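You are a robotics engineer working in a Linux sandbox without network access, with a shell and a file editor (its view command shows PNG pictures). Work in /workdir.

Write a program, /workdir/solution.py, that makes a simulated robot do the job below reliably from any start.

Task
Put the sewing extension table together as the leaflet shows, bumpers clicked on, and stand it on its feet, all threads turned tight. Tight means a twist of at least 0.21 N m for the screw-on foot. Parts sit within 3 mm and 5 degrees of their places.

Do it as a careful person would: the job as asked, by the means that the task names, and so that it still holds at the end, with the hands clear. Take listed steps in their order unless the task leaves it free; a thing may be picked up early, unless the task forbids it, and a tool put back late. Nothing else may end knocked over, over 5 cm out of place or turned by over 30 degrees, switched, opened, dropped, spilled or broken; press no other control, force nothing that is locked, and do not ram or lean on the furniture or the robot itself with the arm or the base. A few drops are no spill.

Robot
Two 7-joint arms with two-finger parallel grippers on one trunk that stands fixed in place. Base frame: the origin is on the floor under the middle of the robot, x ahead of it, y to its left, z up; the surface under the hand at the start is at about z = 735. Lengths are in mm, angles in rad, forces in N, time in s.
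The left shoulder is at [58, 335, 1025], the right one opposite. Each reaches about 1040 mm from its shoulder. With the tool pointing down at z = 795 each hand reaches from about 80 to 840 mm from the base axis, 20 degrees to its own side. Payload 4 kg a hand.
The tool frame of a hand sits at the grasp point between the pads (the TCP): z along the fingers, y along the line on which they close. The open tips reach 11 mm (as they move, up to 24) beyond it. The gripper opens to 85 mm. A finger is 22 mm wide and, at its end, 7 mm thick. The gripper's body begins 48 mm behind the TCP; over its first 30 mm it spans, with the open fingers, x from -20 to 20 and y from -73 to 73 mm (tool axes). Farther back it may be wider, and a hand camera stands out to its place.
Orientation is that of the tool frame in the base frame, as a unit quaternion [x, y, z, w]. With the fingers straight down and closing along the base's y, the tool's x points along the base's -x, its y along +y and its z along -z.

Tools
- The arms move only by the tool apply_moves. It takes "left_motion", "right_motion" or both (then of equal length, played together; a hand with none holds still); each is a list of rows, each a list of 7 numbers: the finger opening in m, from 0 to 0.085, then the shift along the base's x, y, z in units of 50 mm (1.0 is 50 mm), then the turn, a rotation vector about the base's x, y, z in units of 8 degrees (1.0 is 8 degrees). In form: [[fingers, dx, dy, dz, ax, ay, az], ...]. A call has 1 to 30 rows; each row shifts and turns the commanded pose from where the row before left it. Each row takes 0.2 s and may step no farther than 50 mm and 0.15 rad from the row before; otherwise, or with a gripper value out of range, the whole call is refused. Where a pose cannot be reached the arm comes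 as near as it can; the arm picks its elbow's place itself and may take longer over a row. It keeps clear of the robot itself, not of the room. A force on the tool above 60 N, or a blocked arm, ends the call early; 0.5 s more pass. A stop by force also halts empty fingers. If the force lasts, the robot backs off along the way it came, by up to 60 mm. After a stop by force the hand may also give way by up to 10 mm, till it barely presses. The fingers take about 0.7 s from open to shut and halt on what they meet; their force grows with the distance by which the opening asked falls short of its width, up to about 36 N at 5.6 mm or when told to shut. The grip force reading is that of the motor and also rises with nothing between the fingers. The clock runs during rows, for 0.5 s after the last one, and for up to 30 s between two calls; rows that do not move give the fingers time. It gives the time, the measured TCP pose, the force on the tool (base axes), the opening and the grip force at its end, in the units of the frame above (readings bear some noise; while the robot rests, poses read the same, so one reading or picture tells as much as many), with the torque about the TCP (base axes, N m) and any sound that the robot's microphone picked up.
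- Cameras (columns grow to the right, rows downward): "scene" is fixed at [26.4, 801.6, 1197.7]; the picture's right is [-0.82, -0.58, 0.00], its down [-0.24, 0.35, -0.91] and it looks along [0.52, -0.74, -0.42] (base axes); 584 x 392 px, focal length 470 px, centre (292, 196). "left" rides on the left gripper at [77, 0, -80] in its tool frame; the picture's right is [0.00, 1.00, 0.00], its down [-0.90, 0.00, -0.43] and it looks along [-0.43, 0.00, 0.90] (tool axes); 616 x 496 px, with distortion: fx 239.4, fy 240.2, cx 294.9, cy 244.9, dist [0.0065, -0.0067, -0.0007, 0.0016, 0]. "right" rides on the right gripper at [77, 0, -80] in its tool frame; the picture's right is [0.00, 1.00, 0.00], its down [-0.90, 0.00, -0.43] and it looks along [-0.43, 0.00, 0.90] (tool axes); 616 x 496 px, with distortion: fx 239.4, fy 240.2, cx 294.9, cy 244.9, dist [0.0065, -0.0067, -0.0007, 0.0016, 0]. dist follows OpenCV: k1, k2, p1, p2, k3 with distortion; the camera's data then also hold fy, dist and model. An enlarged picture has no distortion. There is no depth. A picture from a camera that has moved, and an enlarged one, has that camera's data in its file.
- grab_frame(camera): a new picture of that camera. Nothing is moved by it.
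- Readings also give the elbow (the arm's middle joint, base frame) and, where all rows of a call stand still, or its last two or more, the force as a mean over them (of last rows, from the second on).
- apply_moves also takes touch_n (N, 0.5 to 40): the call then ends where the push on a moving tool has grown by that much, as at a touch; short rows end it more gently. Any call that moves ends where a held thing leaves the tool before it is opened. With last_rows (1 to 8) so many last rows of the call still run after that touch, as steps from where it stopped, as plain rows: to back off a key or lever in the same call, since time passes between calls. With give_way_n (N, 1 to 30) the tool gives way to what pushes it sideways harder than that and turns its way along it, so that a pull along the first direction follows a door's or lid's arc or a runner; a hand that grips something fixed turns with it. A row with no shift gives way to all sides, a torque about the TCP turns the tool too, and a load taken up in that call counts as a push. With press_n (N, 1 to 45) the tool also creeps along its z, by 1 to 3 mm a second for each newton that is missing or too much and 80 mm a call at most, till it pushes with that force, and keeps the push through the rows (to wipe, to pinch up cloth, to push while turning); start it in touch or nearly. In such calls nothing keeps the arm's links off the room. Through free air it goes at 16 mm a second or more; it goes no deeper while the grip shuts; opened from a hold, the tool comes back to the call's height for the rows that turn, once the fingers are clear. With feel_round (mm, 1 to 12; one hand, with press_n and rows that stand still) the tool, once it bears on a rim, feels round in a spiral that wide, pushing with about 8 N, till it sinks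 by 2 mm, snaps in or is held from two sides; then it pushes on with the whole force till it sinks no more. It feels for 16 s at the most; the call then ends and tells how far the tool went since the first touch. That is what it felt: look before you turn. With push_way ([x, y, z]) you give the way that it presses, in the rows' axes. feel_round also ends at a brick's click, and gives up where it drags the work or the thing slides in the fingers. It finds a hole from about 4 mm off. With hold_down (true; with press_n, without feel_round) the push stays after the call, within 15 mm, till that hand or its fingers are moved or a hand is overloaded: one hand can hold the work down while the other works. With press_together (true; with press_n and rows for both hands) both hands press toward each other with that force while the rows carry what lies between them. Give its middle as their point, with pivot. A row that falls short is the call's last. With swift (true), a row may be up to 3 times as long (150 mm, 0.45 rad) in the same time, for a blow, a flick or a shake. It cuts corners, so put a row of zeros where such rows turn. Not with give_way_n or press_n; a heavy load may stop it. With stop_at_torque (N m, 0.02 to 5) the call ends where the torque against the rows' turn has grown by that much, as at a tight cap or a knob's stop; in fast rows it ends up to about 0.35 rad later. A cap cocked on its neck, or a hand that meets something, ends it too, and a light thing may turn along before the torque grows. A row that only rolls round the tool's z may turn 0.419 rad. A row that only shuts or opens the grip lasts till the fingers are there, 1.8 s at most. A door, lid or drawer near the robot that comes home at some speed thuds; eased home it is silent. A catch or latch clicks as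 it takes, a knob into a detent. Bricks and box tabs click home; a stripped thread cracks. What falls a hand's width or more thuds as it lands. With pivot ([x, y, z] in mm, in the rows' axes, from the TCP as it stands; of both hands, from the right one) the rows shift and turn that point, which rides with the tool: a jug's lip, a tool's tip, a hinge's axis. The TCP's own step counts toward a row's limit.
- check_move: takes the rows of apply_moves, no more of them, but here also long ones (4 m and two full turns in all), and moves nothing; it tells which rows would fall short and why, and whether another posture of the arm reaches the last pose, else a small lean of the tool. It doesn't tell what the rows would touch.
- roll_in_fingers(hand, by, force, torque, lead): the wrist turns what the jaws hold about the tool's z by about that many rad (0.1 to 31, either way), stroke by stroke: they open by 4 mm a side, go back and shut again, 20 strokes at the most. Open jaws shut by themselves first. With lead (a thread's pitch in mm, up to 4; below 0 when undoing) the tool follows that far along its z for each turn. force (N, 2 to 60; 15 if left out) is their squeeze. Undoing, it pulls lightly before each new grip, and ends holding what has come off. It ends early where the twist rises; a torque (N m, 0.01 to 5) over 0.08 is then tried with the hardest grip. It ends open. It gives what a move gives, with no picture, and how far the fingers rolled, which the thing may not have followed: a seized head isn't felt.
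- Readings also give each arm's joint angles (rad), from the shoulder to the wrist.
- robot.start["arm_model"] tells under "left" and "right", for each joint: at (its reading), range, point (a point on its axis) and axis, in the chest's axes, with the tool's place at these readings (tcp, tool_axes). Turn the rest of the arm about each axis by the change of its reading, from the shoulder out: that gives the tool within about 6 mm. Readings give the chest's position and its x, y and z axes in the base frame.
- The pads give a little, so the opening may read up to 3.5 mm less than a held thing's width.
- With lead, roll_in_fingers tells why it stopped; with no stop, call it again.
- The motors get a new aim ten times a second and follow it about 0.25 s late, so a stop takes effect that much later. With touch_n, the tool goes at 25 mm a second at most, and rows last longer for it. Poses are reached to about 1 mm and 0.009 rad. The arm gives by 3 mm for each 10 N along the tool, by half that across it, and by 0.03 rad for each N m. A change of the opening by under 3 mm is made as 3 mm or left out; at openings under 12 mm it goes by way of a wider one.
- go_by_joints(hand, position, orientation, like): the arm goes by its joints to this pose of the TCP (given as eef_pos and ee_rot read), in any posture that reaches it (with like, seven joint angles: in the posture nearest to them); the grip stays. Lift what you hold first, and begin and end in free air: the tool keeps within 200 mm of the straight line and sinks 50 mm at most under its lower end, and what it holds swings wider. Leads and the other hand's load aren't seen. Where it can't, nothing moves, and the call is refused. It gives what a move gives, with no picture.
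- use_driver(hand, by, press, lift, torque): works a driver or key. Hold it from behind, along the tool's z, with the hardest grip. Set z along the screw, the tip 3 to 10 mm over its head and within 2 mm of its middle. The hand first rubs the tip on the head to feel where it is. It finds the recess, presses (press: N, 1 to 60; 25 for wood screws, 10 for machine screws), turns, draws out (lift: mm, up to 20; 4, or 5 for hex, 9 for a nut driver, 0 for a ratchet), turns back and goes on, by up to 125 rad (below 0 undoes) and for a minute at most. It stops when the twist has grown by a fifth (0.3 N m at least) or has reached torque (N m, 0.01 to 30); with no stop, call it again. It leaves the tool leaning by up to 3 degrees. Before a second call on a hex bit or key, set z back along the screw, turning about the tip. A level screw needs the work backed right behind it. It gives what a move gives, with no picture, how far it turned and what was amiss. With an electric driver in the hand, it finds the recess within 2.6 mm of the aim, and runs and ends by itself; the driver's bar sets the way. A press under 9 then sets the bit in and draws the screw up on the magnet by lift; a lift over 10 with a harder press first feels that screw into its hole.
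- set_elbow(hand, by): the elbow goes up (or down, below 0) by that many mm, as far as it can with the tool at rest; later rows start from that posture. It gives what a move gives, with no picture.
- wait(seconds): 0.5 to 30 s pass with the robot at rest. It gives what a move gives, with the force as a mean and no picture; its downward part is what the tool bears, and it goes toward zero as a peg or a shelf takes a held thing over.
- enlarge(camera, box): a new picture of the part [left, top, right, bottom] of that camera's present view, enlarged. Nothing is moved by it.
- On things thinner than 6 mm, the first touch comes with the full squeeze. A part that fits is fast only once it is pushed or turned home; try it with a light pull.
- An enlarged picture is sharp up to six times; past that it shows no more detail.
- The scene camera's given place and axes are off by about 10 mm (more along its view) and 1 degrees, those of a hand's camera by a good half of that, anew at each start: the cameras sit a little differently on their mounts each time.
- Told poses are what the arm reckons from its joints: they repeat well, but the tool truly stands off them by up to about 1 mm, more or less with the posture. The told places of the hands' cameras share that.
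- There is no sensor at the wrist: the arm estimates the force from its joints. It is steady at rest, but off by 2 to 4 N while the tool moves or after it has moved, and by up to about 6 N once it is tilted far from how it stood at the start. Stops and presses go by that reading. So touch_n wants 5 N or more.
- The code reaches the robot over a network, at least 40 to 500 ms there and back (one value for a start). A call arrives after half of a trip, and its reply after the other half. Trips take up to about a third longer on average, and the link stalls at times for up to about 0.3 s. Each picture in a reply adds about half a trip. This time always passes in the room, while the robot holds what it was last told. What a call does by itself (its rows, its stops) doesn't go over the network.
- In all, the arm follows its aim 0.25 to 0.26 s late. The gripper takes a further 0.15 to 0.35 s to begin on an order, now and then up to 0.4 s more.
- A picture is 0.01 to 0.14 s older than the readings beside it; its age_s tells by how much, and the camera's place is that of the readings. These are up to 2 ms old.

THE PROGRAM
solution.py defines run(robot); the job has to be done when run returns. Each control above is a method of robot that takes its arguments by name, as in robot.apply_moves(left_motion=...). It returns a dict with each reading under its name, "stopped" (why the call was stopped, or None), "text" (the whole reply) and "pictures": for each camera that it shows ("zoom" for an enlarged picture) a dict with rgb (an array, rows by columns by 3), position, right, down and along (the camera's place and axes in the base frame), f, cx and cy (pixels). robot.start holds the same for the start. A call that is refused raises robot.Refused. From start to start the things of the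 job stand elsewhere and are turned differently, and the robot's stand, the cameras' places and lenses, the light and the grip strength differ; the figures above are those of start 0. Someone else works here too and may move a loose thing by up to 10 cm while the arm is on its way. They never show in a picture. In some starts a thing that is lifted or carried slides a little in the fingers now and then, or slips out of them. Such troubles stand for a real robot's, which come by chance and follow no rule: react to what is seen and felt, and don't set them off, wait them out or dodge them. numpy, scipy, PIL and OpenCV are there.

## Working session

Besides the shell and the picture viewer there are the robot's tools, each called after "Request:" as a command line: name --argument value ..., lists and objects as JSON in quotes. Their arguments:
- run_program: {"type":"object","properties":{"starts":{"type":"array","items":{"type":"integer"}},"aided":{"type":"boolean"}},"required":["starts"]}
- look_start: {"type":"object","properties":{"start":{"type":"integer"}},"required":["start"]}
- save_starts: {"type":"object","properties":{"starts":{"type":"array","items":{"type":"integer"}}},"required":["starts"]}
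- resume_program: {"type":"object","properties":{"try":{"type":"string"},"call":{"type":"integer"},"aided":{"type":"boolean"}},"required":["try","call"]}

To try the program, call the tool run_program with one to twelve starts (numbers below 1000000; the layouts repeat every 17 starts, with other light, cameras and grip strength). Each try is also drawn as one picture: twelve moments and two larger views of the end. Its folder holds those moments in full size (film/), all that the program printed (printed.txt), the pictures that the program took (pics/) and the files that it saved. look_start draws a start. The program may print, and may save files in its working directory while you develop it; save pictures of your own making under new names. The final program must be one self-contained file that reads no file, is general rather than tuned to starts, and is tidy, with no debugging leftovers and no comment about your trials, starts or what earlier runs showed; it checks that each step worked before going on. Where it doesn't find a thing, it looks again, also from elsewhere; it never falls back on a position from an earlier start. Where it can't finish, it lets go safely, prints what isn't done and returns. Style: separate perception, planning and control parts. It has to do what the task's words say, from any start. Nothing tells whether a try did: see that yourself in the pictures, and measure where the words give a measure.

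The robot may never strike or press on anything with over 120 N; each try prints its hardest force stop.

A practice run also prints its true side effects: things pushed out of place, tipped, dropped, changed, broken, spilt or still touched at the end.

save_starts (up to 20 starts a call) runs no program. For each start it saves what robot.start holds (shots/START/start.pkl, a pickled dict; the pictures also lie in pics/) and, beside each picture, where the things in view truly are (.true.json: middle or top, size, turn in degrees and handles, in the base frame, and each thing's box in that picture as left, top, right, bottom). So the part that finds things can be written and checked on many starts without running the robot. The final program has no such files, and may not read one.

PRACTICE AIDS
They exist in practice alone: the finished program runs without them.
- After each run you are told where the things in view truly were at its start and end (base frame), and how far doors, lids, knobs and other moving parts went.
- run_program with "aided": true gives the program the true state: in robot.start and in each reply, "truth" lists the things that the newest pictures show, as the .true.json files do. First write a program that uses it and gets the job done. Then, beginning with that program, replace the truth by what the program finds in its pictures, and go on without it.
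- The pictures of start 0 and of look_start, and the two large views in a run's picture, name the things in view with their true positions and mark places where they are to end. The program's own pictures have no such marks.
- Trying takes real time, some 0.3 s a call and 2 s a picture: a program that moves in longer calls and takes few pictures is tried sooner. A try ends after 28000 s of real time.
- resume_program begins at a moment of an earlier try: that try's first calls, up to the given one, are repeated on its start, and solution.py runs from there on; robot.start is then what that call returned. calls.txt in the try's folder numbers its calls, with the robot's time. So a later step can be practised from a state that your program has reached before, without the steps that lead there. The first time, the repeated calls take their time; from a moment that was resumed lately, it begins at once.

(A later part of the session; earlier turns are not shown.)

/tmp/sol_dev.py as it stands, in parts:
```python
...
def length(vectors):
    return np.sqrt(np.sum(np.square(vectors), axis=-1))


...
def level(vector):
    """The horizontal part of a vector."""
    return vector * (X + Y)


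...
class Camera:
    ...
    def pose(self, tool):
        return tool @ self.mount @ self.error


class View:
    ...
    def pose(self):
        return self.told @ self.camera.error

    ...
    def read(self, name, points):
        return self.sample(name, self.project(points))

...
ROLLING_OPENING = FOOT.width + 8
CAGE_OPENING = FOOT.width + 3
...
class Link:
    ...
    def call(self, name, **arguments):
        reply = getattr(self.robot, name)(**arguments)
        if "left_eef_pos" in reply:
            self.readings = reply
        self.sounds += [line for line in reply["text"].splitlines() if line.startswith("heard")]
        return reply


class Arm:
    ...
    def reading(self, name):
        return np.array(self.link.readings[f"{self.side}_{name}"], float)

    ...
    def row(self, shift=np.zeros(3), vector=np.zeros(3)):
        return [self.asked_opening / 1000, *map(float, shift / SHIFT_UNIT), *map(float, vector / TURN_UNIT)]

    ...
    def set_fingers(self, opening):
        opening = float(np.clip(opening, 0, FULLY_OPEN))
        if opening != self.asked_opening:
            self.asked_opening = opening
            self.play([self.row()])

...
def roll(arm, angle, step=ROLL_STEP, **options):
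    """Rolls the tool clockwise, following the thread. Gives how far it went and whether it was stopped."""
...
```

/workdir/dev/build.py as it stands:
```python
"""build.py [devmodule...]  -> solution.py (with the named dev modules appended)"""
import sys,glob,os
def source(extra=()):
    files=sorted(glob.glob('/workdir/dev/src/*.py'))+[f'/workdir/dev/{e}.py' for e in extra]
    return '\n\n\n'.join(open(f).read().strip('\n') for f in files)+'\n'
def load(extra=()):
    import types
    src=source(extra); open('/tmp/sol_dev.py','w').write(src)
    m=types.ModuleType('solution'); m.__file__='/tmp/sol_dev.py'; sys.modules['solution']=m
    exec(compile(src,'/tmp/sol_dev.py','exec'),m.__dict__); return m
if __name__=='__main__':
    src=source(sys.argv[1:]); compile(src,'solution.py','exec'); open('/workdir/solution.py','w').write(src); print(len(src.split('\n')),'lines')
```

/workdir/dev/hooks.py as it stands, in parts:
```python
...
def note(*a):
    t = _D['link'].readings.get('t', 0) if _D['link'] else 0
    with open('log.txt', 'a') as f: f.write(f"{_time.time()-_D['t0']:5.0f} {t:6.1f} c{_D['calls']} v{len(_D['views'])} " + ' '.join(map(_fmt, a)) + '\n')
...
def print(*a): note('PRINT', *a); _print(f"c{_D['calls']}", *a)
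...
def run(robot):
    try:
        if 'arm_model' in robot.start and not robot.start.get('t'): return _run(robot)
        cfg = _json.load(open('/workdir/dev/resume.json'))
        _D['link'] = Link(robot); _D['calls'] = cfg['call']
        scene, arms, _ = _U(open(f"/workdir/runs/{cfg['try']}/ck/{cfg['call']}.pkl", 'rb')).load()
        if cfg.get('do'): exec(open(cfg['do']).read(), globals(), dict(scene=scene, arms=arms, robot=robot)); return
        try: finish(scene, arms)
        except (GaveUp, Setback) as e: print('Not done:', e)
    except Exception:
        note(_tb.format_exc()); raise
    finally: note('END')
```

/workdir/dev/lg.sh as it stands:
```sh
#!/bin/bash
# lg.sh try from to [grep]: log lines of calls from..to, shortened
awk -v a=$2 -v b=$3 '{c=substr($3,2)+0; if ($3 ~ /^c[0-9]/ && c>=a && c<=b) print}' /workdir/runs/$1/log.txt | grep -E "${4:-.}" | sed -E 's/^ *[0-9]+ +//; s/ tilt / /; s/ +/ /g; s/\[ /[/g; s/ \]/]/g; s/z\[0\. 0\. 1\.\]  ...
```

View /workdir/runs/015_start20/film.png

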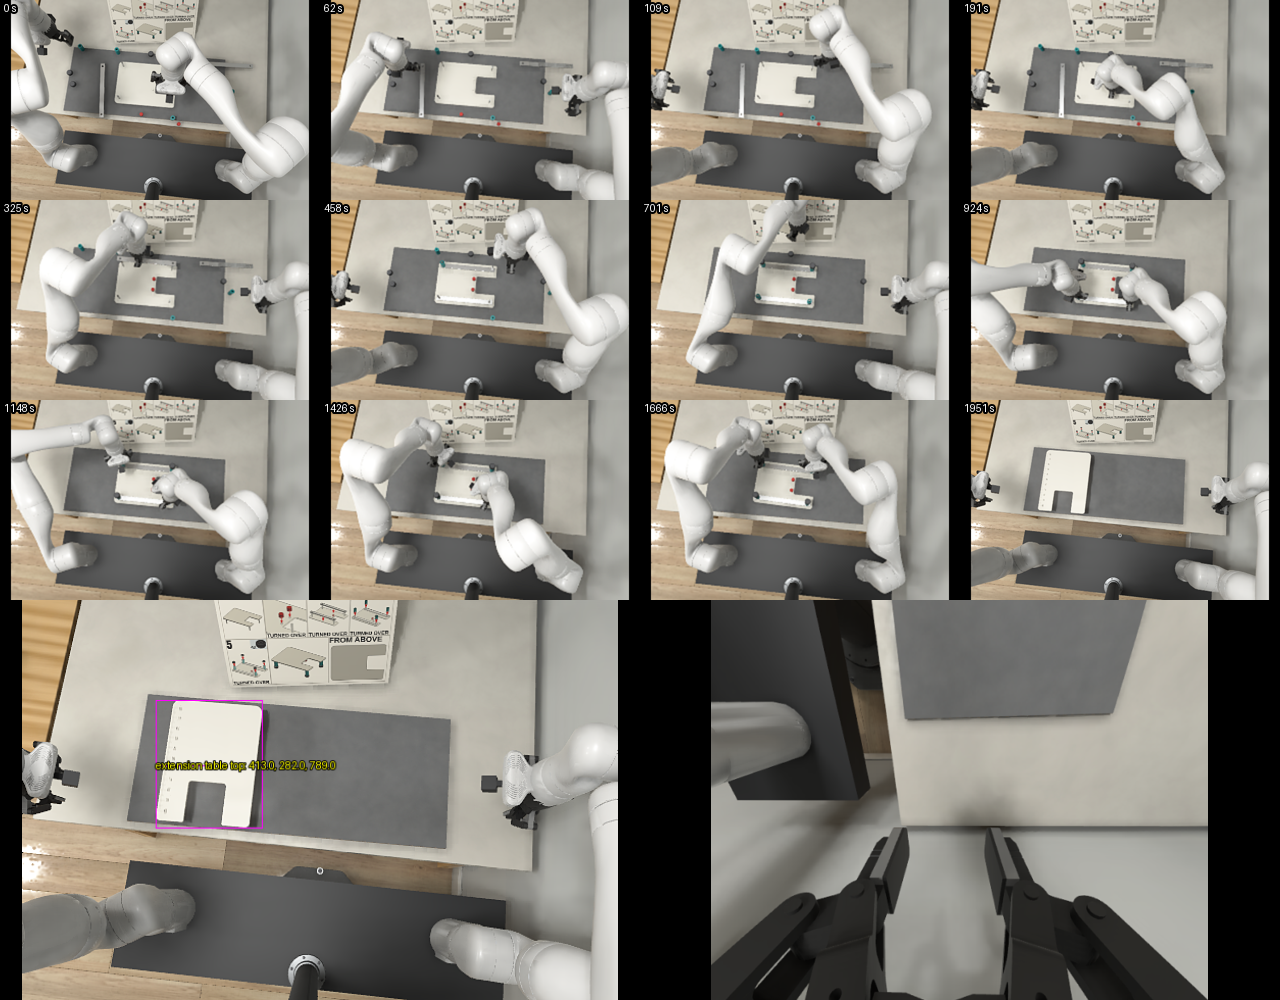

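```bash
cd /workdir
dev/lg.sh 015_start20 430 2000 | grep -v -E "^[0-9.]+ c[0-9]+ v[0-9]+ top " | head -120
```

```text
714.3 c430 v167 in hand <[-1.81 0. 19.74] [0. 0.74] m0.91 c6.4 n30 d1.19>
716.0 c431 v167 CHECKPOINT xxoooooo.o.o
723.0 c435 v169 line up 0.44 [-0.33 0.07 0.5]
723.0 c436 v170 in hand <[0.98 0.04 17.57] [-0. -1.14] m0.63 c4.9 n19 d1.57>
723.0 c436 v170 slide 1.47
725.6 c437 v170 stop row 8 (left hand) touch
725.6 c437 v170 probe [0. 0. 0.] 0.47 [0.29 0.07 -0.47]
725.6 c437 v170 slip on [0.29 0.07 7.53] [1.4 0.1 1.2]
736.1 c441 v170 start thread 5.66 -1.10 [0. 0.3 1.8]
738.4 c445 v172 seat foot <[354.11 -32.92 818.58] [-0.01 -0.] m0.88 c5.6 n42 d0.73> [0.07 -0.01 5.15]
738.4 c445 v172 CHECKPOINT xxoooooo.ooo
738.4 c445 v172 plan_next right foot P[492.8 -299.49 753.76] yaw 0.00 direct [-125. -85. 63.] tool P[492.8 -299.49 770.43] z[0. 0. -1.] yaw 105.00 sla
750.1 c454 v175 ends [0.91 1. 0.01 0.92 1. 0.01 0.96 1. 0.01]
750.1 c454 v175 closed_end [-0.02 0.08 1.]
750.1 c454 v175 examine P[492.45 -299.53 753.31] yaw -0.00 moved [-0.35 -0.04 -0.45]
759.8 c458 v176 taken [-0.81 -0.72 -0.44] 0.00
761.1 c459 v176 PRINT Trying again: the fingers missed the foot.
805.1 c491 v188 list_loose_parts foot[548. -246. 753.]
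805.1 c491 v188 CHECKPOINT xxoooooo.ooo
805.1 c491 v188 plan_next right foot P[548.41 -246.15 753.42] yaw 0.00 direct [-125. -85. 63.] tool P[548.41 -246.15 770.09] z[0. 0. -1.] yaw 105.00 s
816.6 c498 v191 ends [0.89 1. 0. 0.91 1. 0.02 0.94 1. 0.01]
816.6 c498 v191 closed_end [-0.03 0.03 1.]
816.6 c498 v191 examine P[547.86 -245.89 752.93] z[-0. 0. 1.] yaw 0.00 moved [-0.55 0.26 -0.5]
825.2 c502 v192 taken [0.18 -0.81 -0.57] 28.40
825.2 c503 v193 in hand <[-1.36 0.14 18.39] [-0. 0.14] m0.94 c4.5 n31 d0.98>
826.9 c504 v193 CHECKPOINT xxoooooo.ooo
833.7 c508 v195 line up 0.19 [0.09 0.09 0.43]
833.7 c509 v196 in hand <[0.36 0.12 16.94] [-0. -0.9] m0.68 c7.9 n21 d1.62>
833.7 c509 v196 slide 0.79
836.1 c510 v196 probe [0. 0. 0.] 1.20 [-0.39 -0.11 -1.2]
836.1 c510 v196 slip on [-0.39 -0.11 6.8] [-0.5 1.2 6.7]
847.2 c514 v196 start thread 5.78 -1.30 [-1. -0.2 8.9]
849.7 c518 v198 seat foot <[350. 217.79 817.68] [0.01 -0.] m0.80 c7.8 n40 d0.69> [-0.11 -0.07 4.57]
849.7 c518 v198 CHECKPOINT xxoooooooooo
920.2 c540 v202 stroke 11.04 False -0.04 -0.04 [-0.1 0.7 0.1] [1.4 0.9 1.]
945.5 c550 v202 stroke 16.31 False -0.28 -0.16 [0.3 -0.4 0.4] [0.1 0.2 1.3]
972.8 c560 v202 stroke 21.58 False 0.09 -0.07 [0. -0.4 0.] [0.3 0.4 0.4]
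987.4 c566 v202 stop row 9 (left hand): the torque grew by the amount asked; the commanded pose is now the measured one
1001.2 c581 v202 wind up [0.11 0.08 0.16 0.15 0.25 0.24 0.05 0.31] 0.03
1004.5 c584 v202 stroke 22.98 True 0.31 0.08 [0.1 -0.1 -0.1] [0. -0.8 0.2]
1008.8 c590 v204 seat foot <[349.69 217.72 815.31] [-0.01 0.01] m0.79 c7.7 n38 d0.75> [0.19 0.14 2.07]
1008.8 c590 v204 CHECKPOINT xxooooooxooo
1082.4 c611 v208 stroke 11.18 False -0.15 0.06 [0.4 0.4 0.2] [1.4 0.2 -0.4]
1109.9 c622 v208 stroke 16.58 False 0.06 -0.01 [-0.5 -0.2 -0.2] [0.2 0.3 1.]
1133.2 c629 v208 stop row 13 (left hand): the torque grew by the amount asked; the commanded pose is now the measured one
1146.9 c644 v208 wind up [0.25 0.24 0.15 0.19 0.07 0.01 0.24 0.22] 0.04
1151.8 c648 v208 stroke 21.97 False 0.02 0.00 [-0.1 -0.5 -1.5] [-0.1 0.9 0.3]
1181.3 c660 v208 stroke 27.37 False -0.09 -0.12 [0.6 -0.3 0.3] [-1.1 0.9 1.7]
1206.0 c668 v208 stop row 15 (left hand): the torque grew by the amount asked; the commanded pose is now the measured one
1219.8 c683 v208 wind up [-0.18 -0.16 -0.16 -0.25 -0.3 -0.19 -0.13 -0.31] 0.33
1230.6 c688 v208 stroke 32.77 False -0.44 -0.03 [-1.2 -0.5 -1.] [-0.6 0.2 0.]
1246.9 c695 v208 stop row 17 (left hand): the torque grew by the amount asked; the commanded pose is now the measured one
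1260.6 c710 v208 wind up [-0.28 0. 0.22 0.16 0.23 0.24 0.22 0.33] 0.24
1263.9 c713 v208 stroke 34.19 True 0.13 0.20 [-0.1 -0.2 -0.4] [1.1 -0.2 2.]
1268.0 c719 v210 seat foot <[520.5 221.16 813.65] [-0.01 0.] m0.83 c12.7 n40 d0.76> [0.04 0.01 -0.32]
1268.0 c719 v210 CHECKPOINT xxooooooxxoo
1321.0 c741 v214 stroke 11.08 False 0.03 0.04 [0.4 -0.1 0.4] [-0.3 0.7 0.9]
1347.4 c753 v214 stroke 16.49 False -0.23 -0.02 [-0.8 0. -0.3] [-0.1 0.5 0.7]
1374.1 c765 v214 stroke 21.90 False -0.07 -0.12 [-0.1 0.3 -0.3] [0.3 0.3 0.2]
1404.6 c778 v214 stroke 27.31 False 0.09 -0.16 [0.6 0.2 0.1] [0.3 0.8 0.9]
1441.5 c792 v214 stroke 32.73 False -0.02 -0.03 [-0.1 0.8 -0.1] [0.9 0.3 1.4]
1458.1 c799 v214 stop row 17 (right hand): the torque grew by the amount asked; the commanded pose is now the measured on
1471.9 c814 v214 wind up [-0.18 0.14 0.08 0.17 0.01 0.22 0.07 0.19] 0.08
1472.8 c815 v214 stop row 2 (right hand): the torque grew by the amount asked; the commanded pose is now the measured one
1486.7 c830 v214 wind up [-0.37 0.23 0.23 0.05 0.25 0.05 0.29 -0.03] 0.08
1487.5 c831 v214 stop row 2 (right hand): the torque grew by the amount asked; the commanded pose is now the measured one
1490.4 c834 v214 wind up [-0.06 0.49] 0.08
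1493.7 c837 v214 stroke 34.59 True 0.29 0.23 [-1. -0.4 -1.1] [0.7 1.3 1.]
1497.9 c843 v216 seat foot <[349.15 -26.96 812.47] [-0.01 -0.] m0.94 c6.9 n45 d0.79> [0.07 -0.12 0.08]
1497.9 c843 v216 CHECKPOINT xxooooooxxxo
1549.1 c864 v220 stroke 6.53 False -0.23 -0.19 [-0.6 0.6 -0.8] [0.6 1.1 0.9]
1574.5 c874 v220 stroke 11.88 False 0.05 0.03 [0.3 -0.1 -0.2] [0.6 1.3 0.7]
1598.8 c884 v220 stroke 17.23 False 0.05 -0.02 [-0.3 -0.4 -1.] [0.3 0.9 -0.2]
1624.5 c894 v220 stroke 22.58 False 0.01 -0.10 [-0.4 0.1 -0.5] [0.4 0.5 1.2]
1654.9 c906 v220 stroke 27.93 False 0.02 -0.05 [-0.5 0.3 -0.6] [0.5 0.4 1.4]
1693.8 c919 v220 stroke 33.28 False -0.12 -0.19 [0.5 0.2 0.9] [-0.2 1.2 1.1]
1708.4 c925 v220 stop row 12 (right hand): the torque grew by the amount asked; the commanded pose is now the measured on
1718.5 c936 v220 wind up [-0.34 0.16 0.06 0.19 0.08 0.39] 0.15
1722.2 c939 v220 stroke 34.27 True 0.14 0.33 [-1.2 0.4 -0.1] [1.1 0.4 1.2]
1726.5 c945 v222 seat foot <[516.78 -27.03 812.82] [-0.01 -0.01] m0.92 c5.1 n44 d0.78> [0.06 -0.01 0.25]
1726.5 c945 v222 CHECKPOINT xxooooooxxxx
1726.5 c945 v222 places [10.08 9.29 9.12 inf 10.56 9.46 9.18 inf 12.21 9.71 9.27 15.36]
1726.5 c945 v222 haul left P[0. 85. 25.9] z[-0. -0. -1.] yaw 180.00 P[435.46 100.45 749.58] yaw -91.66 P[419.93 -8.72 749.58] z[-0. 0. 1.] yaw -178.85
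1754.2 c951 v222 at hold [0.23 0.17 0.18] [-0.2 1.1 0.9]
1763.6 c954 v222 hauled [0.25 0.11 0.18] [0.12 -0.23 0.22] 22.00 [1.1 -0.2 0.3] [0.08 0.18 -0.07] [0.67 0.91 -0.35 1.42 0.36 0.87 -1.15]
1814.1 c986 v234 list_loose_parts
1814.1 c986 v234 CHECKPOINT xxooooooxxxx
1814.1 c986 v234 haul left P[-125. 86.46 74.42] z[-0. -0.1 -0.99] yaw 90.00 P[419.5 -8.99 749.72] yaw -178.35 P[415.67 123.85 852.86] z[-0.03 0.99 -0.
1827.9 c992 v234 at hold [0.6 0.26 -0.83] [1. -1.4 1.2]
1841.0 c995 v234 hauled [2.56 -0.61 -0.46] [-0.62 -0.24 0.36] 28.70 [-5. 1.8 6.8] [0.04 -0.08 1.15] [-0.89 1.41 -0.91 1.57 -0.64 1.16 2.34]
1884.7 c1026 v246 list_loose_parts
1884.7 c1026 v246 CHECKPOINT xxooooooxxxx
1884.7 c1026 v246 haul left P[-125. 97.58 30.86] z[0. -0.9 0.44] yaw -90.00 P[416.1 128.98 853.81] z[-0.02 0.99 -0.16] yaw -178.69 P[412.62 281.9 817.
1896.2 c1031 v246 at hold [0.19 -0.47 -0.18] [0.7 -0.3 0.3]
1906.9 c1034 v246 hauled [-0.35 -0.45 -0.48] [-0.45 -0.62 -0.15] 21.50 [-1.6 -1. 4.] [0. -0.25 0.8] [-0.84 1.26 -0.43 1.31 -0.52 1.33 2.43]
1950.6 c1064 v258 list_loose_parts
1950.6 c1064 v258 CHECKPOINT xxooooooxxxx
1950.6 c1064 v258 END
```

```bash
cd /workdir && for s in 19 27; do echo == $s; dev/lg.sh 015_start$s 0 2000 "stroke|wind up|start thread|seat foot|PRINT|haul|at hold" | cut -c1-130; done; grep -n -i -E "roll|twist" runs/007_start4/printed.txt | cut -c1-400 | head; grep -i roll runs/007_start4/calls.txt | cut -c1-300
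```

```text
== 19
575.0 c341 v134 start thread 5.64 -1.50 [0.2 -0.3 -1.2]
577.5 c345 v136 seat foot <[345.31 77.04 816.85] [0.01 -0.] m0.83 c8.4 n40 d0.75> [-0.02 0.07 4.63]
647.3 c370 v144 start thread 5.79 -1.30 [-0.4 -0.1 1.2]
649.7 c374 v146 seat foot <[514.85 75.62 817.63] [-0. -0.01] m0.75 c3.4 n36 d0.71> [-0.01 0.09 5.07]
697.3 c397 v154 start thread 5.84 -1.40 [0.1 -0.7 -0.4]
699.7 c401 v156 seat foot <[346.83 -173.19 818.11] [0.01 -0.01] m0.88 c13.0 n43 d0.77> [0.03 0.1 4.15]
759.2 c428 v166 start thread 5.73 -1.40 [1.5 1.2 -0.6]
761.7 c432 v168 seat foot <[516.66 -171.06 817.83] [0.01 -0.01] m0.86 c8.7 n42 d0.73> [0.03 0.14 4.51]
826.2 c452 v172 stroke 10.99 False -0.04 -0.04 [-0.1 -0.1 0.2] [-0.1 0.7 1.4]
850.8 c462 v172 stroke 16.34 False -0.10 -0.03 [0.6 0.3 0.1] [-0.3 -0.2 0.5]
879.5 c472 v172 stroke 21.69 False 0.05 -0.04 [-0.4 0. -0.3] [0.3 -1.1 2.3]
909.7 c483 v172 stroke 27.05 False 0.05 -0.08 [0.4 -0.1 0.] [-0.3 -0.6 0.6]
946.3 c496 v172 stroke 32.39 False 0.07 0.13 [0. 0.2 0.9] [-0.6 -0.1 1.4]
982.5 c518 v172 wind up [-0.09 0.15 0.08 0.07 0.12 0.33 0.2 0.19] 0.03
999.5 c534 v172 wind up [-0.13 0.18 0.14 0.19 0.25 0.24 0.13 0.2] 0.03
1017.6 c550 v172 wind up [-0.1 0.05 -0.13 0.15 -0.15 -0.05 0.03 -0.09] 0.03
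1030.4 c555 v172 stroke 37.75 False -0.06 0.00 [0. 1. -0.7] [-0.6 -0.4 1.1]
1041.2 c559 v172 PRINT Trying again: the fingers missed the foot.
1155.0 c614 v188 wind up [0.23 0.54] -0.14
1158.7 c617 v188 stroke 37.82 True 0.25 0.07 [-0.1 0.4 0.] [-0.6 -2.1 1.4]
1163.3 c623 v190 seat foot <[389.09 61.66 813.2] [-0.01 -0.] m0.94 c16.5 n45 d0.76> [0.01 0.03 0.61]
1242.2 c645 v194 stroke 11.09 False -0.03 -0.22 [0.3 0. 0.3] [-0.1 -1.7 2.7]
1272.0 c666 v194 wind up [0.05 0.35 0.23 0.25 0.16 0.1 0.18 0.16] -0.23
1287.3 c671 v194 stroke 16.41 False 0.16 -0.16 [-0.4 -0.1 -0.2] [0.3 -1.3 1.9]
1313.8 c681 v194 stroke 21.71 False -0.02 0.10 [-0.4 0. 0.1] [0. -1. 1.4]
1342.7 c692 v194 stroke 27.02 False 0.03 0.00 [0. 0.4 -0.2] [0.2 0.1 3.]
1373.9 c713 v194 wind up [0.12 0.31 0.25 0.29 0.37 0.19 0.25 0.25] -0.17
1395.4 c720 v194 stroke 32.32 False 0.11 0.14 [1.1 0.5 -0.1] [0.8 -1. 2.2]
1429.4 c741 v194 wind up [0.17 0.24 0.17 0.3 0.05 0.13 0.14 0.11] -0.15
1447.3 c757 v194 wind up [0.1 0.26 0.23 0.28 0.31 0.21 0.25 0.58] -0.15
1451.0 c760 v194 stroke 34.12 True 0.40 0.28 [-0.4 -1.6 -0.4] [-1.1 -1.8 0.6]
1455.7 c766 v196 seat foot <[555.25 43.13 812.64] [-0. 0.01] m0.79 c11.2 n38 d0.76> [0.07 0.01 -0.12]
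1532.2 c790 v200 stroke 11.24 False 0.01 0.00 [0. -0.1 -0.2] [1.1 2.1 -0.8]
1560.6 c802 v200 stroke 16.65 False -0.09 -0.06 [0.4 0. 0.] [0. 2. 0.1]
1588.9 c814 v200 stroke 22.06 False -0.14 -0.04 [0.4 0.4 -0.5] [-1.1 0.8 -1.1]
1620.4 c827 v200 stroke 27.46 False -0.10 -0.07 [0.2 0. 0.] [1. 1.7 -1.7]
1658.9 c840 v200 stroke 32.86 False 0.00 -0.05 [-0.1 0.1 0.2] [-0.1 2.2 -0.2]
1691.8 c862 v200 wind up [-0.03 0.25 0.2 0.31 0.33 0.2 0.23 0.28] 0.08
1708.3 c876 v200 wind up [-0.33 0.1 0.08 0.21 0.2 0.22 0.38] 0.08
1712.5 c879 v200 stroke 34.87 True 0.32 0.25 [-1.4 0.2 -0.6] [0.3 -0.6 -0.2]
1717.8 c885 v202 seat foot <[361.47 -188.19 812.72] [-0.01 0.01] m0.85 c7.7 n41 d0.80> [0.06 -0.01 -0.13]
1777.5 c908 v206 stroke 11.05 False -0.30 -0.09 [0.1 0.2 0.3] [-0.8 0.4 -1.]
1805.7 c918 v206 stroke 16.36 False 0.02 0.03 [0.4 -0.3 0.] [-0.7 1.4 -1.]
1831.8 c928 v206 stroke 21.67 False -0.07 -0.03 [0.4 0.5 0.1] [0. 1. -2.]
1860.1 c939 v206 stroke 26.98 False -0.12 0.05 [-0.3 -0.4 0.1] [1.1 1.3 0.5]
1896.5 c952 v206 stroke 32.28 False -0.08 -0.01 [-0.1 1. -0.7] [0.2 0.3 -0.5]
1931.3 c974 v206 wind up [-0.26 0.04 0.11 0.23 0.15 0.25 0.37 0.06] 0.11
1949.8 c990 v206 wind up [0.06 0.12 0.06 -0.01 0.22 0.33 0.22 0.2] 0.11
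1966.8 c1006 v206 wind up [0.11 0.15 0.1 0.12 0.07 0.01 0.01 -0.05] 0.11
1973.6 c1012 v206 wind up [-0.1 0.19 0.48] 0.11
1977.3 c1015 v206 stroke 35.51 True 0.24 0.21 [0.4 -1.1 -0.7] [0.9 0.1 -1.4]
1982.0 c1021 v208 seat foot <[523.46 -208.39 812.42] [0. 0.01] m0.88 c6.6 n43 d0.75> [0.03 -0.02 -1.09]
1982.0 c1021 v208 haul left P[0. 85. 25.9] z[-0. -0. -1.] yaw 0.00 P[456.96 -72.62 750.51] z[-0. -0. 1.] yaw -98.11 P[412.6 -62.74
2015.3 c1027 v208 at hold [-0.75 0.42 0.11] [-0.3 -1.1 2.2]
2025.6 c1030 v208 hauled [0.35 -0.36 -0.39] [-0.11 0.11 0.41] 22.10 [1.8 -0.5 1.9] [-0.02 0.25 0.27] [0.76 0.98 -0.35 1.25 0.34 0.
2078.4 c1062 v220 haul left P[-125. 86.46 74.42] z[-0. -0.1 -0.99] yaw 90.00 P[409.41 -62.07 749.8] yaw -179.08 P[407.28 70.81 852
2093.3 c1068 v220 at hold [-0. -0.12 0.12] [0.2 -0.4 2.2]
2106.8 c1071 v220 hauled [-0.55 -0.03 -0.06] [0.12 0.25 -0.01] 28.80 [-4.2 -2.4 -3.8] [-0.34 0.21 0.3] [-0.85 1.46 -1. 1.65 -0.6 0
2159.5 c1104 v232 haul left P[-125. 97.58 30.86] z[0. -0.9 0.44] yaw -90.00 P[408.71 75.43 853.74] z[-0.03 0.99 -0.16] yaw -178.42
2173.2 c1110 v232 at hold [0.19 -0.1 0.38] [1. -0.9 1.9]
2185.1 c1113 v232 hauled [-0.68 -0.66 -0.4] [0.05 0.26 -0.4] 21.10 [-2.1 0.2 0.3] [0.26 -0.21 -0.09] [-0.82 1.23 -0.49 1.46 -0.52 
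== 27
541.5 c301 v114 PRINT Trying again: the right hand was stopped on its way: stopped (right hand): the held thing left the tool; the
669.4 c363 v135 PRINT Trying again: the left hand was stopped on its way: stopped (left hand): the held thing left the tool; the c
765.9 c409 v152 PRINT Trying again: the left hand was stopped on its way: stopped (left hand): the held thing left the tool; the c
859.5 c453 v168 PRINT Trying again: the left hand was stopped on its way: stopped (left hand): the held thing left the tool; the c
1040.7 c556 v206 start thread 5.84 -1.30 [0.7 -0.3 1.6]
1043.2 c560 v208 seat foot <[566.12 25.03 818.2] [-0.01 -0.01] m0.90 c5.3 n43 d0.74> [0.05 0.01 4.9]
1095.1 c583 v216 start thread 5.65 -2.10 [-1.8 0.4 2.5]
1097.8 c587 v218 seat foot <[568.73 274.18 818.24] [0.01 -0.01] m0.92 c5.0 n44 d0.73> [-0.07 0.02 5.02]
1153.5 c614 v228 start thread 5.71 -1.30 [-1.4 -0.2 0.9]
1156.0 c618 v230 seat foot <[398.53 276.3 818.03] [-0. -0.01] m0.77 c6.8 n37 d0.73> [0.03 0.06 4.24]
1207.6 c649 v241 start thread 5.78 -1.00 [-1.7 -3.1 0.9]
1209.9 c653 v243 seat foot <[395.48 26.3 817.58] [0.01 -0.] m0.82 c10.9 n40 d0.71> [-0.08 -0.04 4.51]
1278.9 c673 v247 stroke 11.01 False -0.14 -0.14 [-0.3 0.6 -0.1] [0.6 -1.8 1.3]
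1306.0 c683 v247 stroke 16.30 False -0.05 -0.01 [0.2 0.5 0.] [1.4 -0.5 0.9]
1333.2 c693 v247 stroke 21.60 False 0.11 -0.03 [-0.3 0.1 -0.2] [1.1 -0.7 1.7]
1361.3 c704 v247 stroke 26.89 False 0.01 0.06 [0.8 0.2 0.2] [1. 1. 1.2]
1401.3 c717 v247 stroke 32.18 False -0.05 -0.05 [0. -0.7 -0.2] [0.9 -0.7 1.]
1435.2 c739 v247 wind up [0.1 0.06 0.17 0.02 0.04 -0.07 0.16 -0.07] 0.00
1451.5 c755 v247 wind up [-0.45 0.11 0.26 0.3 0.26 0.04 0.29 0.21] 0.00
1456.5 c759 v247 wind up [-0.21 0.48] 0.00
1460.0 c762 v247 stroke 34.83 True 0.39 0.33 [0.5 0.3 -0.7] [1.5 0.1 2.5]
1465.2 c768 v249 seat foot <[397.15 276.29 813.15] [0. 0.01] m0.83 c8.6 n40 d0.75> [-0.08 -0.02 -0.55]
1537.0 c789 v253 stroke 10.90 False -0.07 -0.13 [-0.3 -0.5 -0.1] [1.9 -1.8 1.]
1569.9 c811 v253 wind up [0.24 0.23 0.16 0.12 0.07 -0.13 0.07 0.16] -0.06
1576.7 c815 v253 stroke 16.15 False 0.09 0.06 [-0.1 -0.1 -0.7] [0.8 -1.1 2.6]
1601.6 c825 v253 stroke 21.39 False -0.09 -0.02 [-0.5 -0.2 -0.9] [0.1 -0.5 2.1]
1628.9 c836 v253 stroke 26.64 False -0.10 0.05 [0.1 0.5 0.4] [2.3 -0.3 2.9]
1666.9 c849 v253 stroke 31.89 False -0.04 -0.18 [-0.4 0.2 0.1] [1.5 -1. 1.3]
1701.4 c871 v253 wind up [-0.17 -0.05 0.03 0. -0.19 -0.11 -0.14 -0.19] 0.12
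1719.1 c887 v253 wind up [-0.15 0.02 -0.23 0.13 0.01 0.14 0.12 0.16] 0.12
1731.1 c899 v253 wind up [-0.38 0.14 0.07 0.19 0.35 0.49] 0.12
1734.8 c902 v253 stroke 34.74 True 0.11 0.12 [1.2 -0.1 -0.5] [-0.3 0.6 1.8]
1739.3 c908 v255 seat foot <[569.44 273.48 813.01] [0. 0.01] m0.89 c12.7 n41 d0.81> [-0.13 -0. -0.5]
1790.3 c929 v259 stroke 11.13 False 0.08 0.02 [-0.1 -0.4 0.6] [1.1 -1.2 0.9]
1817.5 c939 v259 stroke 16.48 False 0.07 0.03 [0.6 0.8 -0.6] [1.3 -1.5 0.8]
1843.5 c949 v259 stroke 21.83 False 0.02 0.08 [0.4 0.5 0.3] [2.6 -1.7 0.6]
1871.5 c960 v259 stroke 27.18 False 0.04 0.08 [-0.3 -0.5 -0.5] [0.7 -0.5 0.3]
1913.5 c973 v259 stroke 32.53 False 0.07 0.01 [-0.6 0.6 -0.5] [1.5 -1.8 0.5]
1941.7 c991 v259 wind up [-0.04 0.09 0.06 0.23 0.18 0.4] 0.07
1945.2 c994 v259 stroke 34.10 True 0.35 0.23 [-0.2 -0.6 -0.3] [0.4 -0.5 0.4]
1949.9 c1000 v261 seat foot <[392.12 25.81 812.49] [-0.01 -0.01] m0.90 c5.4 n43 d0.80> [-0. 0.09 -0.39]
2005.5 c1021 v265 stroke 11.13 False 0.06 -0.01 [0.2 0.2 0.2] [1.5 -0.9 1.1]
2031.4 c1031 v265 stroke 16.43 False -0.03 -0.03 [0.7 0.4 0.5] [-0.1 -1.1 1.7]
2057.4 c1041 v265 stroke 21.73 False -0.13 -0.01 [0.2 0.2 -1.] [0.9 -0.7 1.3]
2085.3 c1052 v265 stroke 27.03 False -0.07 0.04 [0.4 -0.7 0.4] [-0.2 -1.9 -0.1]
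2125.8 c1075 v265 wind up [-0.06 0.01 0.1 0.1 0.02 -0.09 0.06 -0.05] 0.09
2136.4 c1080 v265 stroke 32.33 False -0.03 -0.01 [0.6 -0.4 -1.1] [-0.5 -1.6 0.7]
2168.1 c1100 v265 wind up [-0.19 0.18 0.34 0.24 0.23 0.26 0.4] 0.13
2171.6 c1103 v265 stroke 34.21 True 0.21 0.12 [-0.1 -1.2 -0.5] [1.2 0.5 1.6]
2176.2 c1109 v267 seat foot <[558.91 19.41 812.48] [-0.01 0.] m0.81 c7.4 n39 d0.74> [0.08 -0. 0.04]
2176.2 c1109 v267 haul right P[0. -85. 25.9] z[-0. -0. -1.] yaw 180.00 P[480.02 148.44 749.45] z[-0. 0. 1.] yaw -92.76 P[462.64 -1
2213.6 c1115 v267 at hold [-0.64 -0.39 0.35] [1.2 -1.1 1.1]
2223.2 c1118 v267 hauled [0.5 1. 0.25] [0.11 -0. 0.27] 21.90 [2.4 0.1 0.9] [0.37 0.38 0.23] [0.97 0.92 0.35 1.38 -0.35 0.91 -0.53]
2268.3 c1146 v278 haul left P[125. 86.46 74.42] z[-0. -0.1 -0.99] yaw -90.00 P[465.13 -11.28 749.49] z[-0. 0. 1.] yaw -179.30 P[46
2291.0 c1151 v278 at hold [0.53 0.5 -0.53] [1.3 0.8 2.6]
2304.2 c1154 v278 hauled [-2.7 -0.83 -0.84] [-0.63 0.43 0.37] 28.40 [-0.7 -1.3 3.2] [-0.47 -0.21 0.46] [-1.14 1.3 -0.71 2.17 -0.67
2357.0 c1184 v289 haul left P[-125. 97.58 30.86] z[0. -0.9 0.44] yaw -90.00 P[463.43 128.1 852.97] z[-0.02 0.99 -0.16] yaw -179.07
2368.9 c1189 v289 at hold [0.14 -0.04 0.32] [0.5 -0.8 2.5]
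2379.6 c1192 v289 hauled [-0.08 0.24 -0.03] [-0.23 -0.26 0.19] 21.30 [0.3 -3.8 0.5] [-0.1 -0.27 0.25] [-0.78 1.33 -0.49 1.12 -0.47
15:roll t 142.4 [409.2, 223.3, 833.5] F [-1.8, 0.84, 0.14] T [-0.23, -0.19, 0.17] op 42.0 0.1  dt 111 ['fingers rolled: 15.708', 'strokes: 6']
17:roll t 202.1 [409.1, 225.5, 830.9] F [-1.74, 0.51, 0.07] T [-0.01, -0.36, 0.02] op 42.0 0.1  dt 99 ['fingers rolled: 12.566', 'strokes: 5']
19:roll t 264.9 [410.1, 224.6, 830.4] F [-0.92, 0.86, -0.07] T [0.12, -0.26, 0.08] op 42.0 0.0 the twist at the wrist rose to the torque asked for dt 121 ['heard: thud, thud, thud', 'fingers rolled: 7.348', 'strokes: 7']
20:the twist at the wrist rose to the torque asked for [0.469, 0.471, 0.223, 2.084, -0.152, 0.606, -1.016]
48 142.4 s roll_in_fingers
50 202.1 s roll_in_fingers
52 264.9 s roll_in_fingers
```

```bash
cd /workdir && ls runs/015_start19/film; dev/lg.sh 015_start19 432 625 | grep -v -E "stroke" | cut -c1-170 | head -40; python3 dev/runs.py 015_start19 3 0.8 168 169 170 171 172 173
```

```text
00_0s.png
01_56s.png
02_120s.png
03_203s.png
04_319s.png
05_492s.png
06_803s.png
07_995s.png
08_1246s.png
09_1543s.png
10_1901s.png
11_2237s.png
761.7 c432 v168 seat foot <[516.66 -171.06 817.83] [0.01 -0.01] m0.86 c8.7 n42 d0.73> [0.03 0.14 4.51]
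761.7 c432 v168 CHECKPOINT xxoooooooooo
781.2 c435 v169 top <[430.95 -46.47 749.72] [0. -0.] m1.00 c14.9 n273 d0.28> [0.05 -0.02 -0.6] 0.05
785.0 c437 v170 top <[431. -46.59 749.61] [0. -0.] m0.99 c13.6 n229 d0.25> [0.06 -0.12 -0.11] -0.03
803.3 c441 v171 top <[429.79 -47.73 749.65] [0. 0.] m0.96 c11.9 n253 d0.46> [-1.22 -1.14 0.04] -0.33
806.4 c443 v172 top <[429.81 -47.87 749.54] [0. 0.] m0.91 c8.7 n167 d0.40> [0.02 -0.14 -0.12] 0.00
966.3 c503 v172 stop row 8 (left hand): the torque grew by the amount asked; the commanded pose is now the measured one
982.5 c518 v172 wind up [-0.09 0.15 0.08 0.07 0.12 0.33 0.2 0.19] 0.03
983.5 c519 v172 stop row 2 (left hand): the torque grew by the amount asked; the commanded pose is now the measured one
999.5 c534 v172 wind up [-0.13 0.18 0.14 0.19 0.25 0.24 0.13 0.2] 0.03
1001.5 c535 v172 stop row 7 (left hand): the held thing left the tool; the commanded pose is now the measured one
1017.6 c550 v172 wind up [-0.1 0.05 -0.13 0.15 -0.15 -0.05 0.03 -0.09] 0.03
1041.2 c559 v172 PRINT Trying again: the fingers missed the foot.
1108.2 c593 v184 top <[428.2 -46.97 750.07] [-0. -0.] m0.10 c0.0 n263 d0.32> [-1.61 0.9 0.53] -0.63
1108.2 c593 v184 top <[426.75 -67.84 748.74] [0. 0.] m0.14 c0.3 n347 d0.31> [-3.06 -19.97 -0.8] -3.30
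1108.2 c593 v184 top <[462.53 -70.52 750.06] [-0. -0.] m0.96 c14.0 n2374 d0.14> [-0.06 -0.06 0.53] -0.04
1108.2 c593 v184 list_loose_parts
1108.2 c593 v184 CHECKPOINT xxoooooooooo
1119.0 c596 v185 top <[462.45 -70.6 749.74] [0. -0.] m1.00 c15.0 n275 d0.26> [-0.08 -0.08 -0.32] 0.11
1122.2 c598 v186 top <[462.66 -70.19 749.55] [0. -0.] m1.00 c13.3 n232 d0.24> [0.21 0.4 -0.19] -0.02
1142.3 c604 v187 top <[461.59 -71.41 749.58] [0. 0.] m0.96 c12.2 n249 d0.46> [-1.07 -1.22 0.03] -0.34
1145.4 c606 v188 top <[461.54 -71.61 749.65] [0. -0.] m0.91 c8.4 n164 d0.40> [-0.06 -0.19 0.07] 0.01
1151.6 c611 v188 stop row 2 (left hand): the torque grew by the amount asked; the commanded pose is now the measured one
1155.0 c614 v188 wind up [0.23 0.54] -0.14
1163.3 c622 v189 top <[460.9 -71.33 749.58] [0. 0.] m1.00 c12.4 n236 d0.46> [-0.63 0.28 -0.07] -0.07
1163.3 c623 v190 seat foot <[389.09 61.66 813.2] [-0.01 -0.] m0.94 c16.5 n45 d0.76> [0.01 0.03 0.61]
1163.3 c623 v190 CHECKPOINT xxooooooxooo
```

View /workdir/view/v.png

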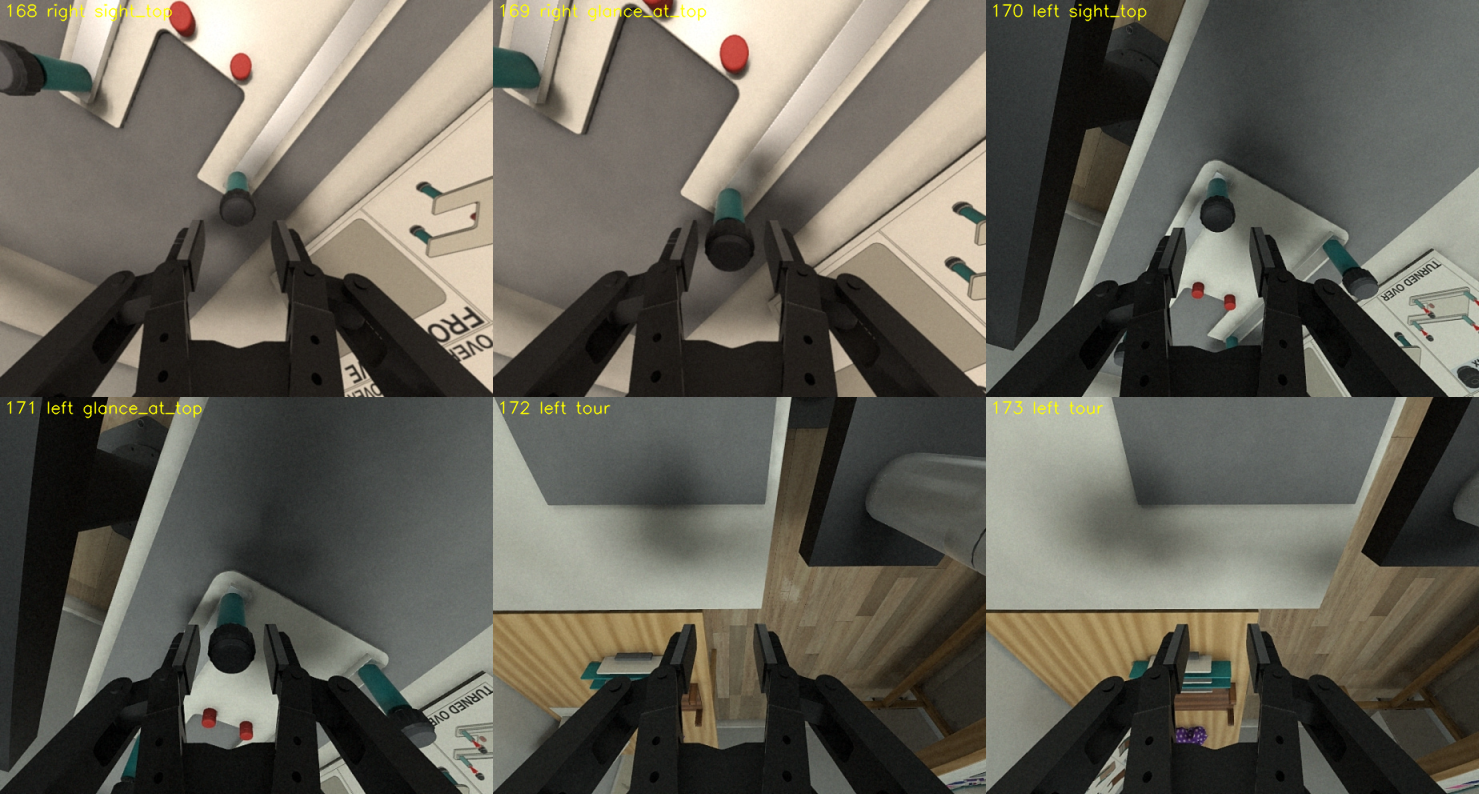

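```bash
cd /workdir && sed -n 494,506p runs/015_start19/calls.txt; sed -n 1,3p runs/015_start19/calls.txt; python3 - <<'EOF'
import sys; sys.path.insert(0,'dev')
s=open('dev/hooks.py').read()
s=s.replace("""ck/{cfg['call']}.pkl", 'rb')).load()""","""ck/{cfg.get('ck', cfg['call'])}.pkl", 'rb')).load()""")
s=s.replace("exec(open(cfg['do']).read(), globals(), dict(scene=scene, arms=arms, robot=robot)); return","globals().update(scene=scene, arms=arms, robot=robot); exec(open(cfg['do']).read(), globals()); return")
open('dev/hooks.py','w').write(s)
EOF
cat > dev/x1.py <<'EOF'
L,Rr=arms
L.asked_opening=0.0; Rr.asked_opening=CAGE_OPENING
link=L.link
def tq(n=8,sec=0.5):
    v=[]
    for _ in range(n):
        link.call('wait',seconds=sec); v.append(L.reading('torque')[2])
    return np.array(v)
def tru():
    r=link.call('grab_frame',camera='left'); T=r.get('truth') or []
    out=[]
    for t in T:
        c=t.get('centre') or t.get('middle')
        if 'foot' in t['name'] and length(level(np.array(c,float)-L.pose.p))<30: out.append(('foot',c,t.get('yaw')))
        if 'table top' in t['name']: out.append(('top',c,t.get('yaw')))
    return out if out else T
note(robot.start['text'][:600])
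note('noise .5',tq(12)); note('noise 2',tq(4,2.0))
r=link.call('apply_moves',left_motion=[L.row()]*8); note(r['text'][:900])
note(tru(),L.pose,L.opening,L.reading('grip_force'))
for i in range(22):
    roll(L,0.1); v=tq(5); note(i,L.pose,'T',v.mean(),v.std(),'F',L.reading('ft_force'),Rr.reading('ft_force'),L.opening,tru())
L.set_fingers(ROLLING_OPENING); v=tq(12); note('open',v.mean(),v.std(),tru())
EOF
echo '{"try":"015_start19","call":502,"ck":432,"do":"/workdir/dev/x1.py"}' > dev/resume.json; python3 dev/build.py hooks; python3 -c "
import json;print(json.load(open('/workdir/shots/0/pics/000_scene.true.json')) if 0 else '')"; ls shots/0/pics; head -c 500 shots/0/pics/*scene*.true.json
```

```text
494 942.7 s wait
495 945.0 s apply_moves
496 946.3 s wait
497 950.6 s apply_moves
498 954.9 s apply_moves
499 955.8 s apply_moves
500 957.1 s apply_moves
501 958.3 s wait
502 963.2 s apply_moves
503 966.3 s apply_moves
504 967.5 s wait
505 968.5 s apply_moves
506 969.8 s wait
1 3.1 s go_by_joints
2 7.1 s go_by_joints
3 9.6 s go_by_joints
2622 lines

000_left.json
000_left.png
000_left.true.json
000_right.json
000_right.png
000_right.true.json
000_scene.json
000_scene.png
000_scene.true.json
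{"time_s": 0.0, "things": [{"name": "extension table top", "centre": [530.0, 50.0, 778.0], "size": [300.0, 220.0, 67.0], "yaw": -90.0, "tilt": 0, "foot_top_z": [744.0, 811.0], "box": [218, 153, 380, 253]}, {"name": "table brace", "centre": [711.0, 239.0, 745.0], "size": [280.0, 22.0, 8.0], "yaw": -84.0, "tilt": 15, "foot_top_z": [735.0, 756.0], "box": [114, 193, 222, 250]}, {"name": "table brace", "centre": [530.0, -155.0, 748.0], "size": [280.0, 22.0, 8.0], "yaw": 1.0, "tilt": 0, "foot_top_z": 
```

Request:
resume_program --try "015_start19" --call 502 --aided true

```text
start 19: the program ran to its end; ended at 1170 s after 186 calls; force stops 0; side effects: none; picture: runs/016_start19/film.png
truly, at the start (base frame, mm): extension table top middle [430.0, -50.0, 778.0], turned -90.0 degrees; table brace middle [587.0, -6.0, 748.0], turned -91.0 degrees; table brace middle [430.0, -255.0, 748.0], turned 1.0 degrees; table leg middle [304.0, 376.0, 758.0], turned -38.0 degrees; table leg middle [471.0, -488.0, 758.0], turned -122.0 degrees; table leg middle [588.0, 306.0, 767.0], turned 47.0 degrees; table leg middle [597.0, -292.0, 767.0], turned -89.0 degrees; red bumper middle [292.0, 273.0, 752.0], turned -132.0 degrees; red bumper middle [317.0, -428.0, 752.0], turned 174.0 degrees; screw-on foot middle [422.0, 145.0, 753.0], turned 109.0 degrees; screw-on foot middle [567.0, -394.0, 753.0], turned 50.0 degrees; screw-on foot middle [273.0, 226.0, 753.0], turned -80.0 degrees; screw-on foot middle [387.0, -366.0, 753.0], turned 71.0 degrees; assembly board middle [430.0, -50.0, 739.0], turned -90.0 degrees; leaflet middle [758.0, -74.0, 868.0], turned -93.0 degrees
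truly, at the end (base frame, mm): extension table top middle [447.0, -71.0, 778.0], turned -88.0 degrees; table brace middle [362.0, -75.0, 754.0], turned -88.0 degrees; table brace middle [532.0, -68.0, 754.0], turned 92.0 degrees; table leg middle [366.0, -199.0, 781.0], turned -161.0 degrees; table leg middle [357.0, 50.0, 781.0], turned -17.0 degrees; table leg middle [528.0, 57.0, 781.0], turned 32.0 degrees; table leg middle [535.0, -193.0, 781.0], turned -64.0 degrees; red bumper middle [420.0, -110.0, 758.0], turned 95.0 degrees; red bumper middle [476.0, -108.0, 758.0], turned -124.0 degrees; screw-on foot middle [527.0, 57.0, 818.0], turned 63.0 degrees; screw-on foot middle [536.0, -193.0, 818.0], turned 22.0 degrees; screw-on foot middle [357.0, 51.0, 813.0], turned 117.0 degrees; screw-on foot middle [366.0, -199.0, 818.0], turned 161.0 degrees; assembly board middle [430.0, -50.0, 739.0], turned -90.0 degrees; leaflet middle [758.0, -74.0, 868.0], turned -93.0 degrees
```

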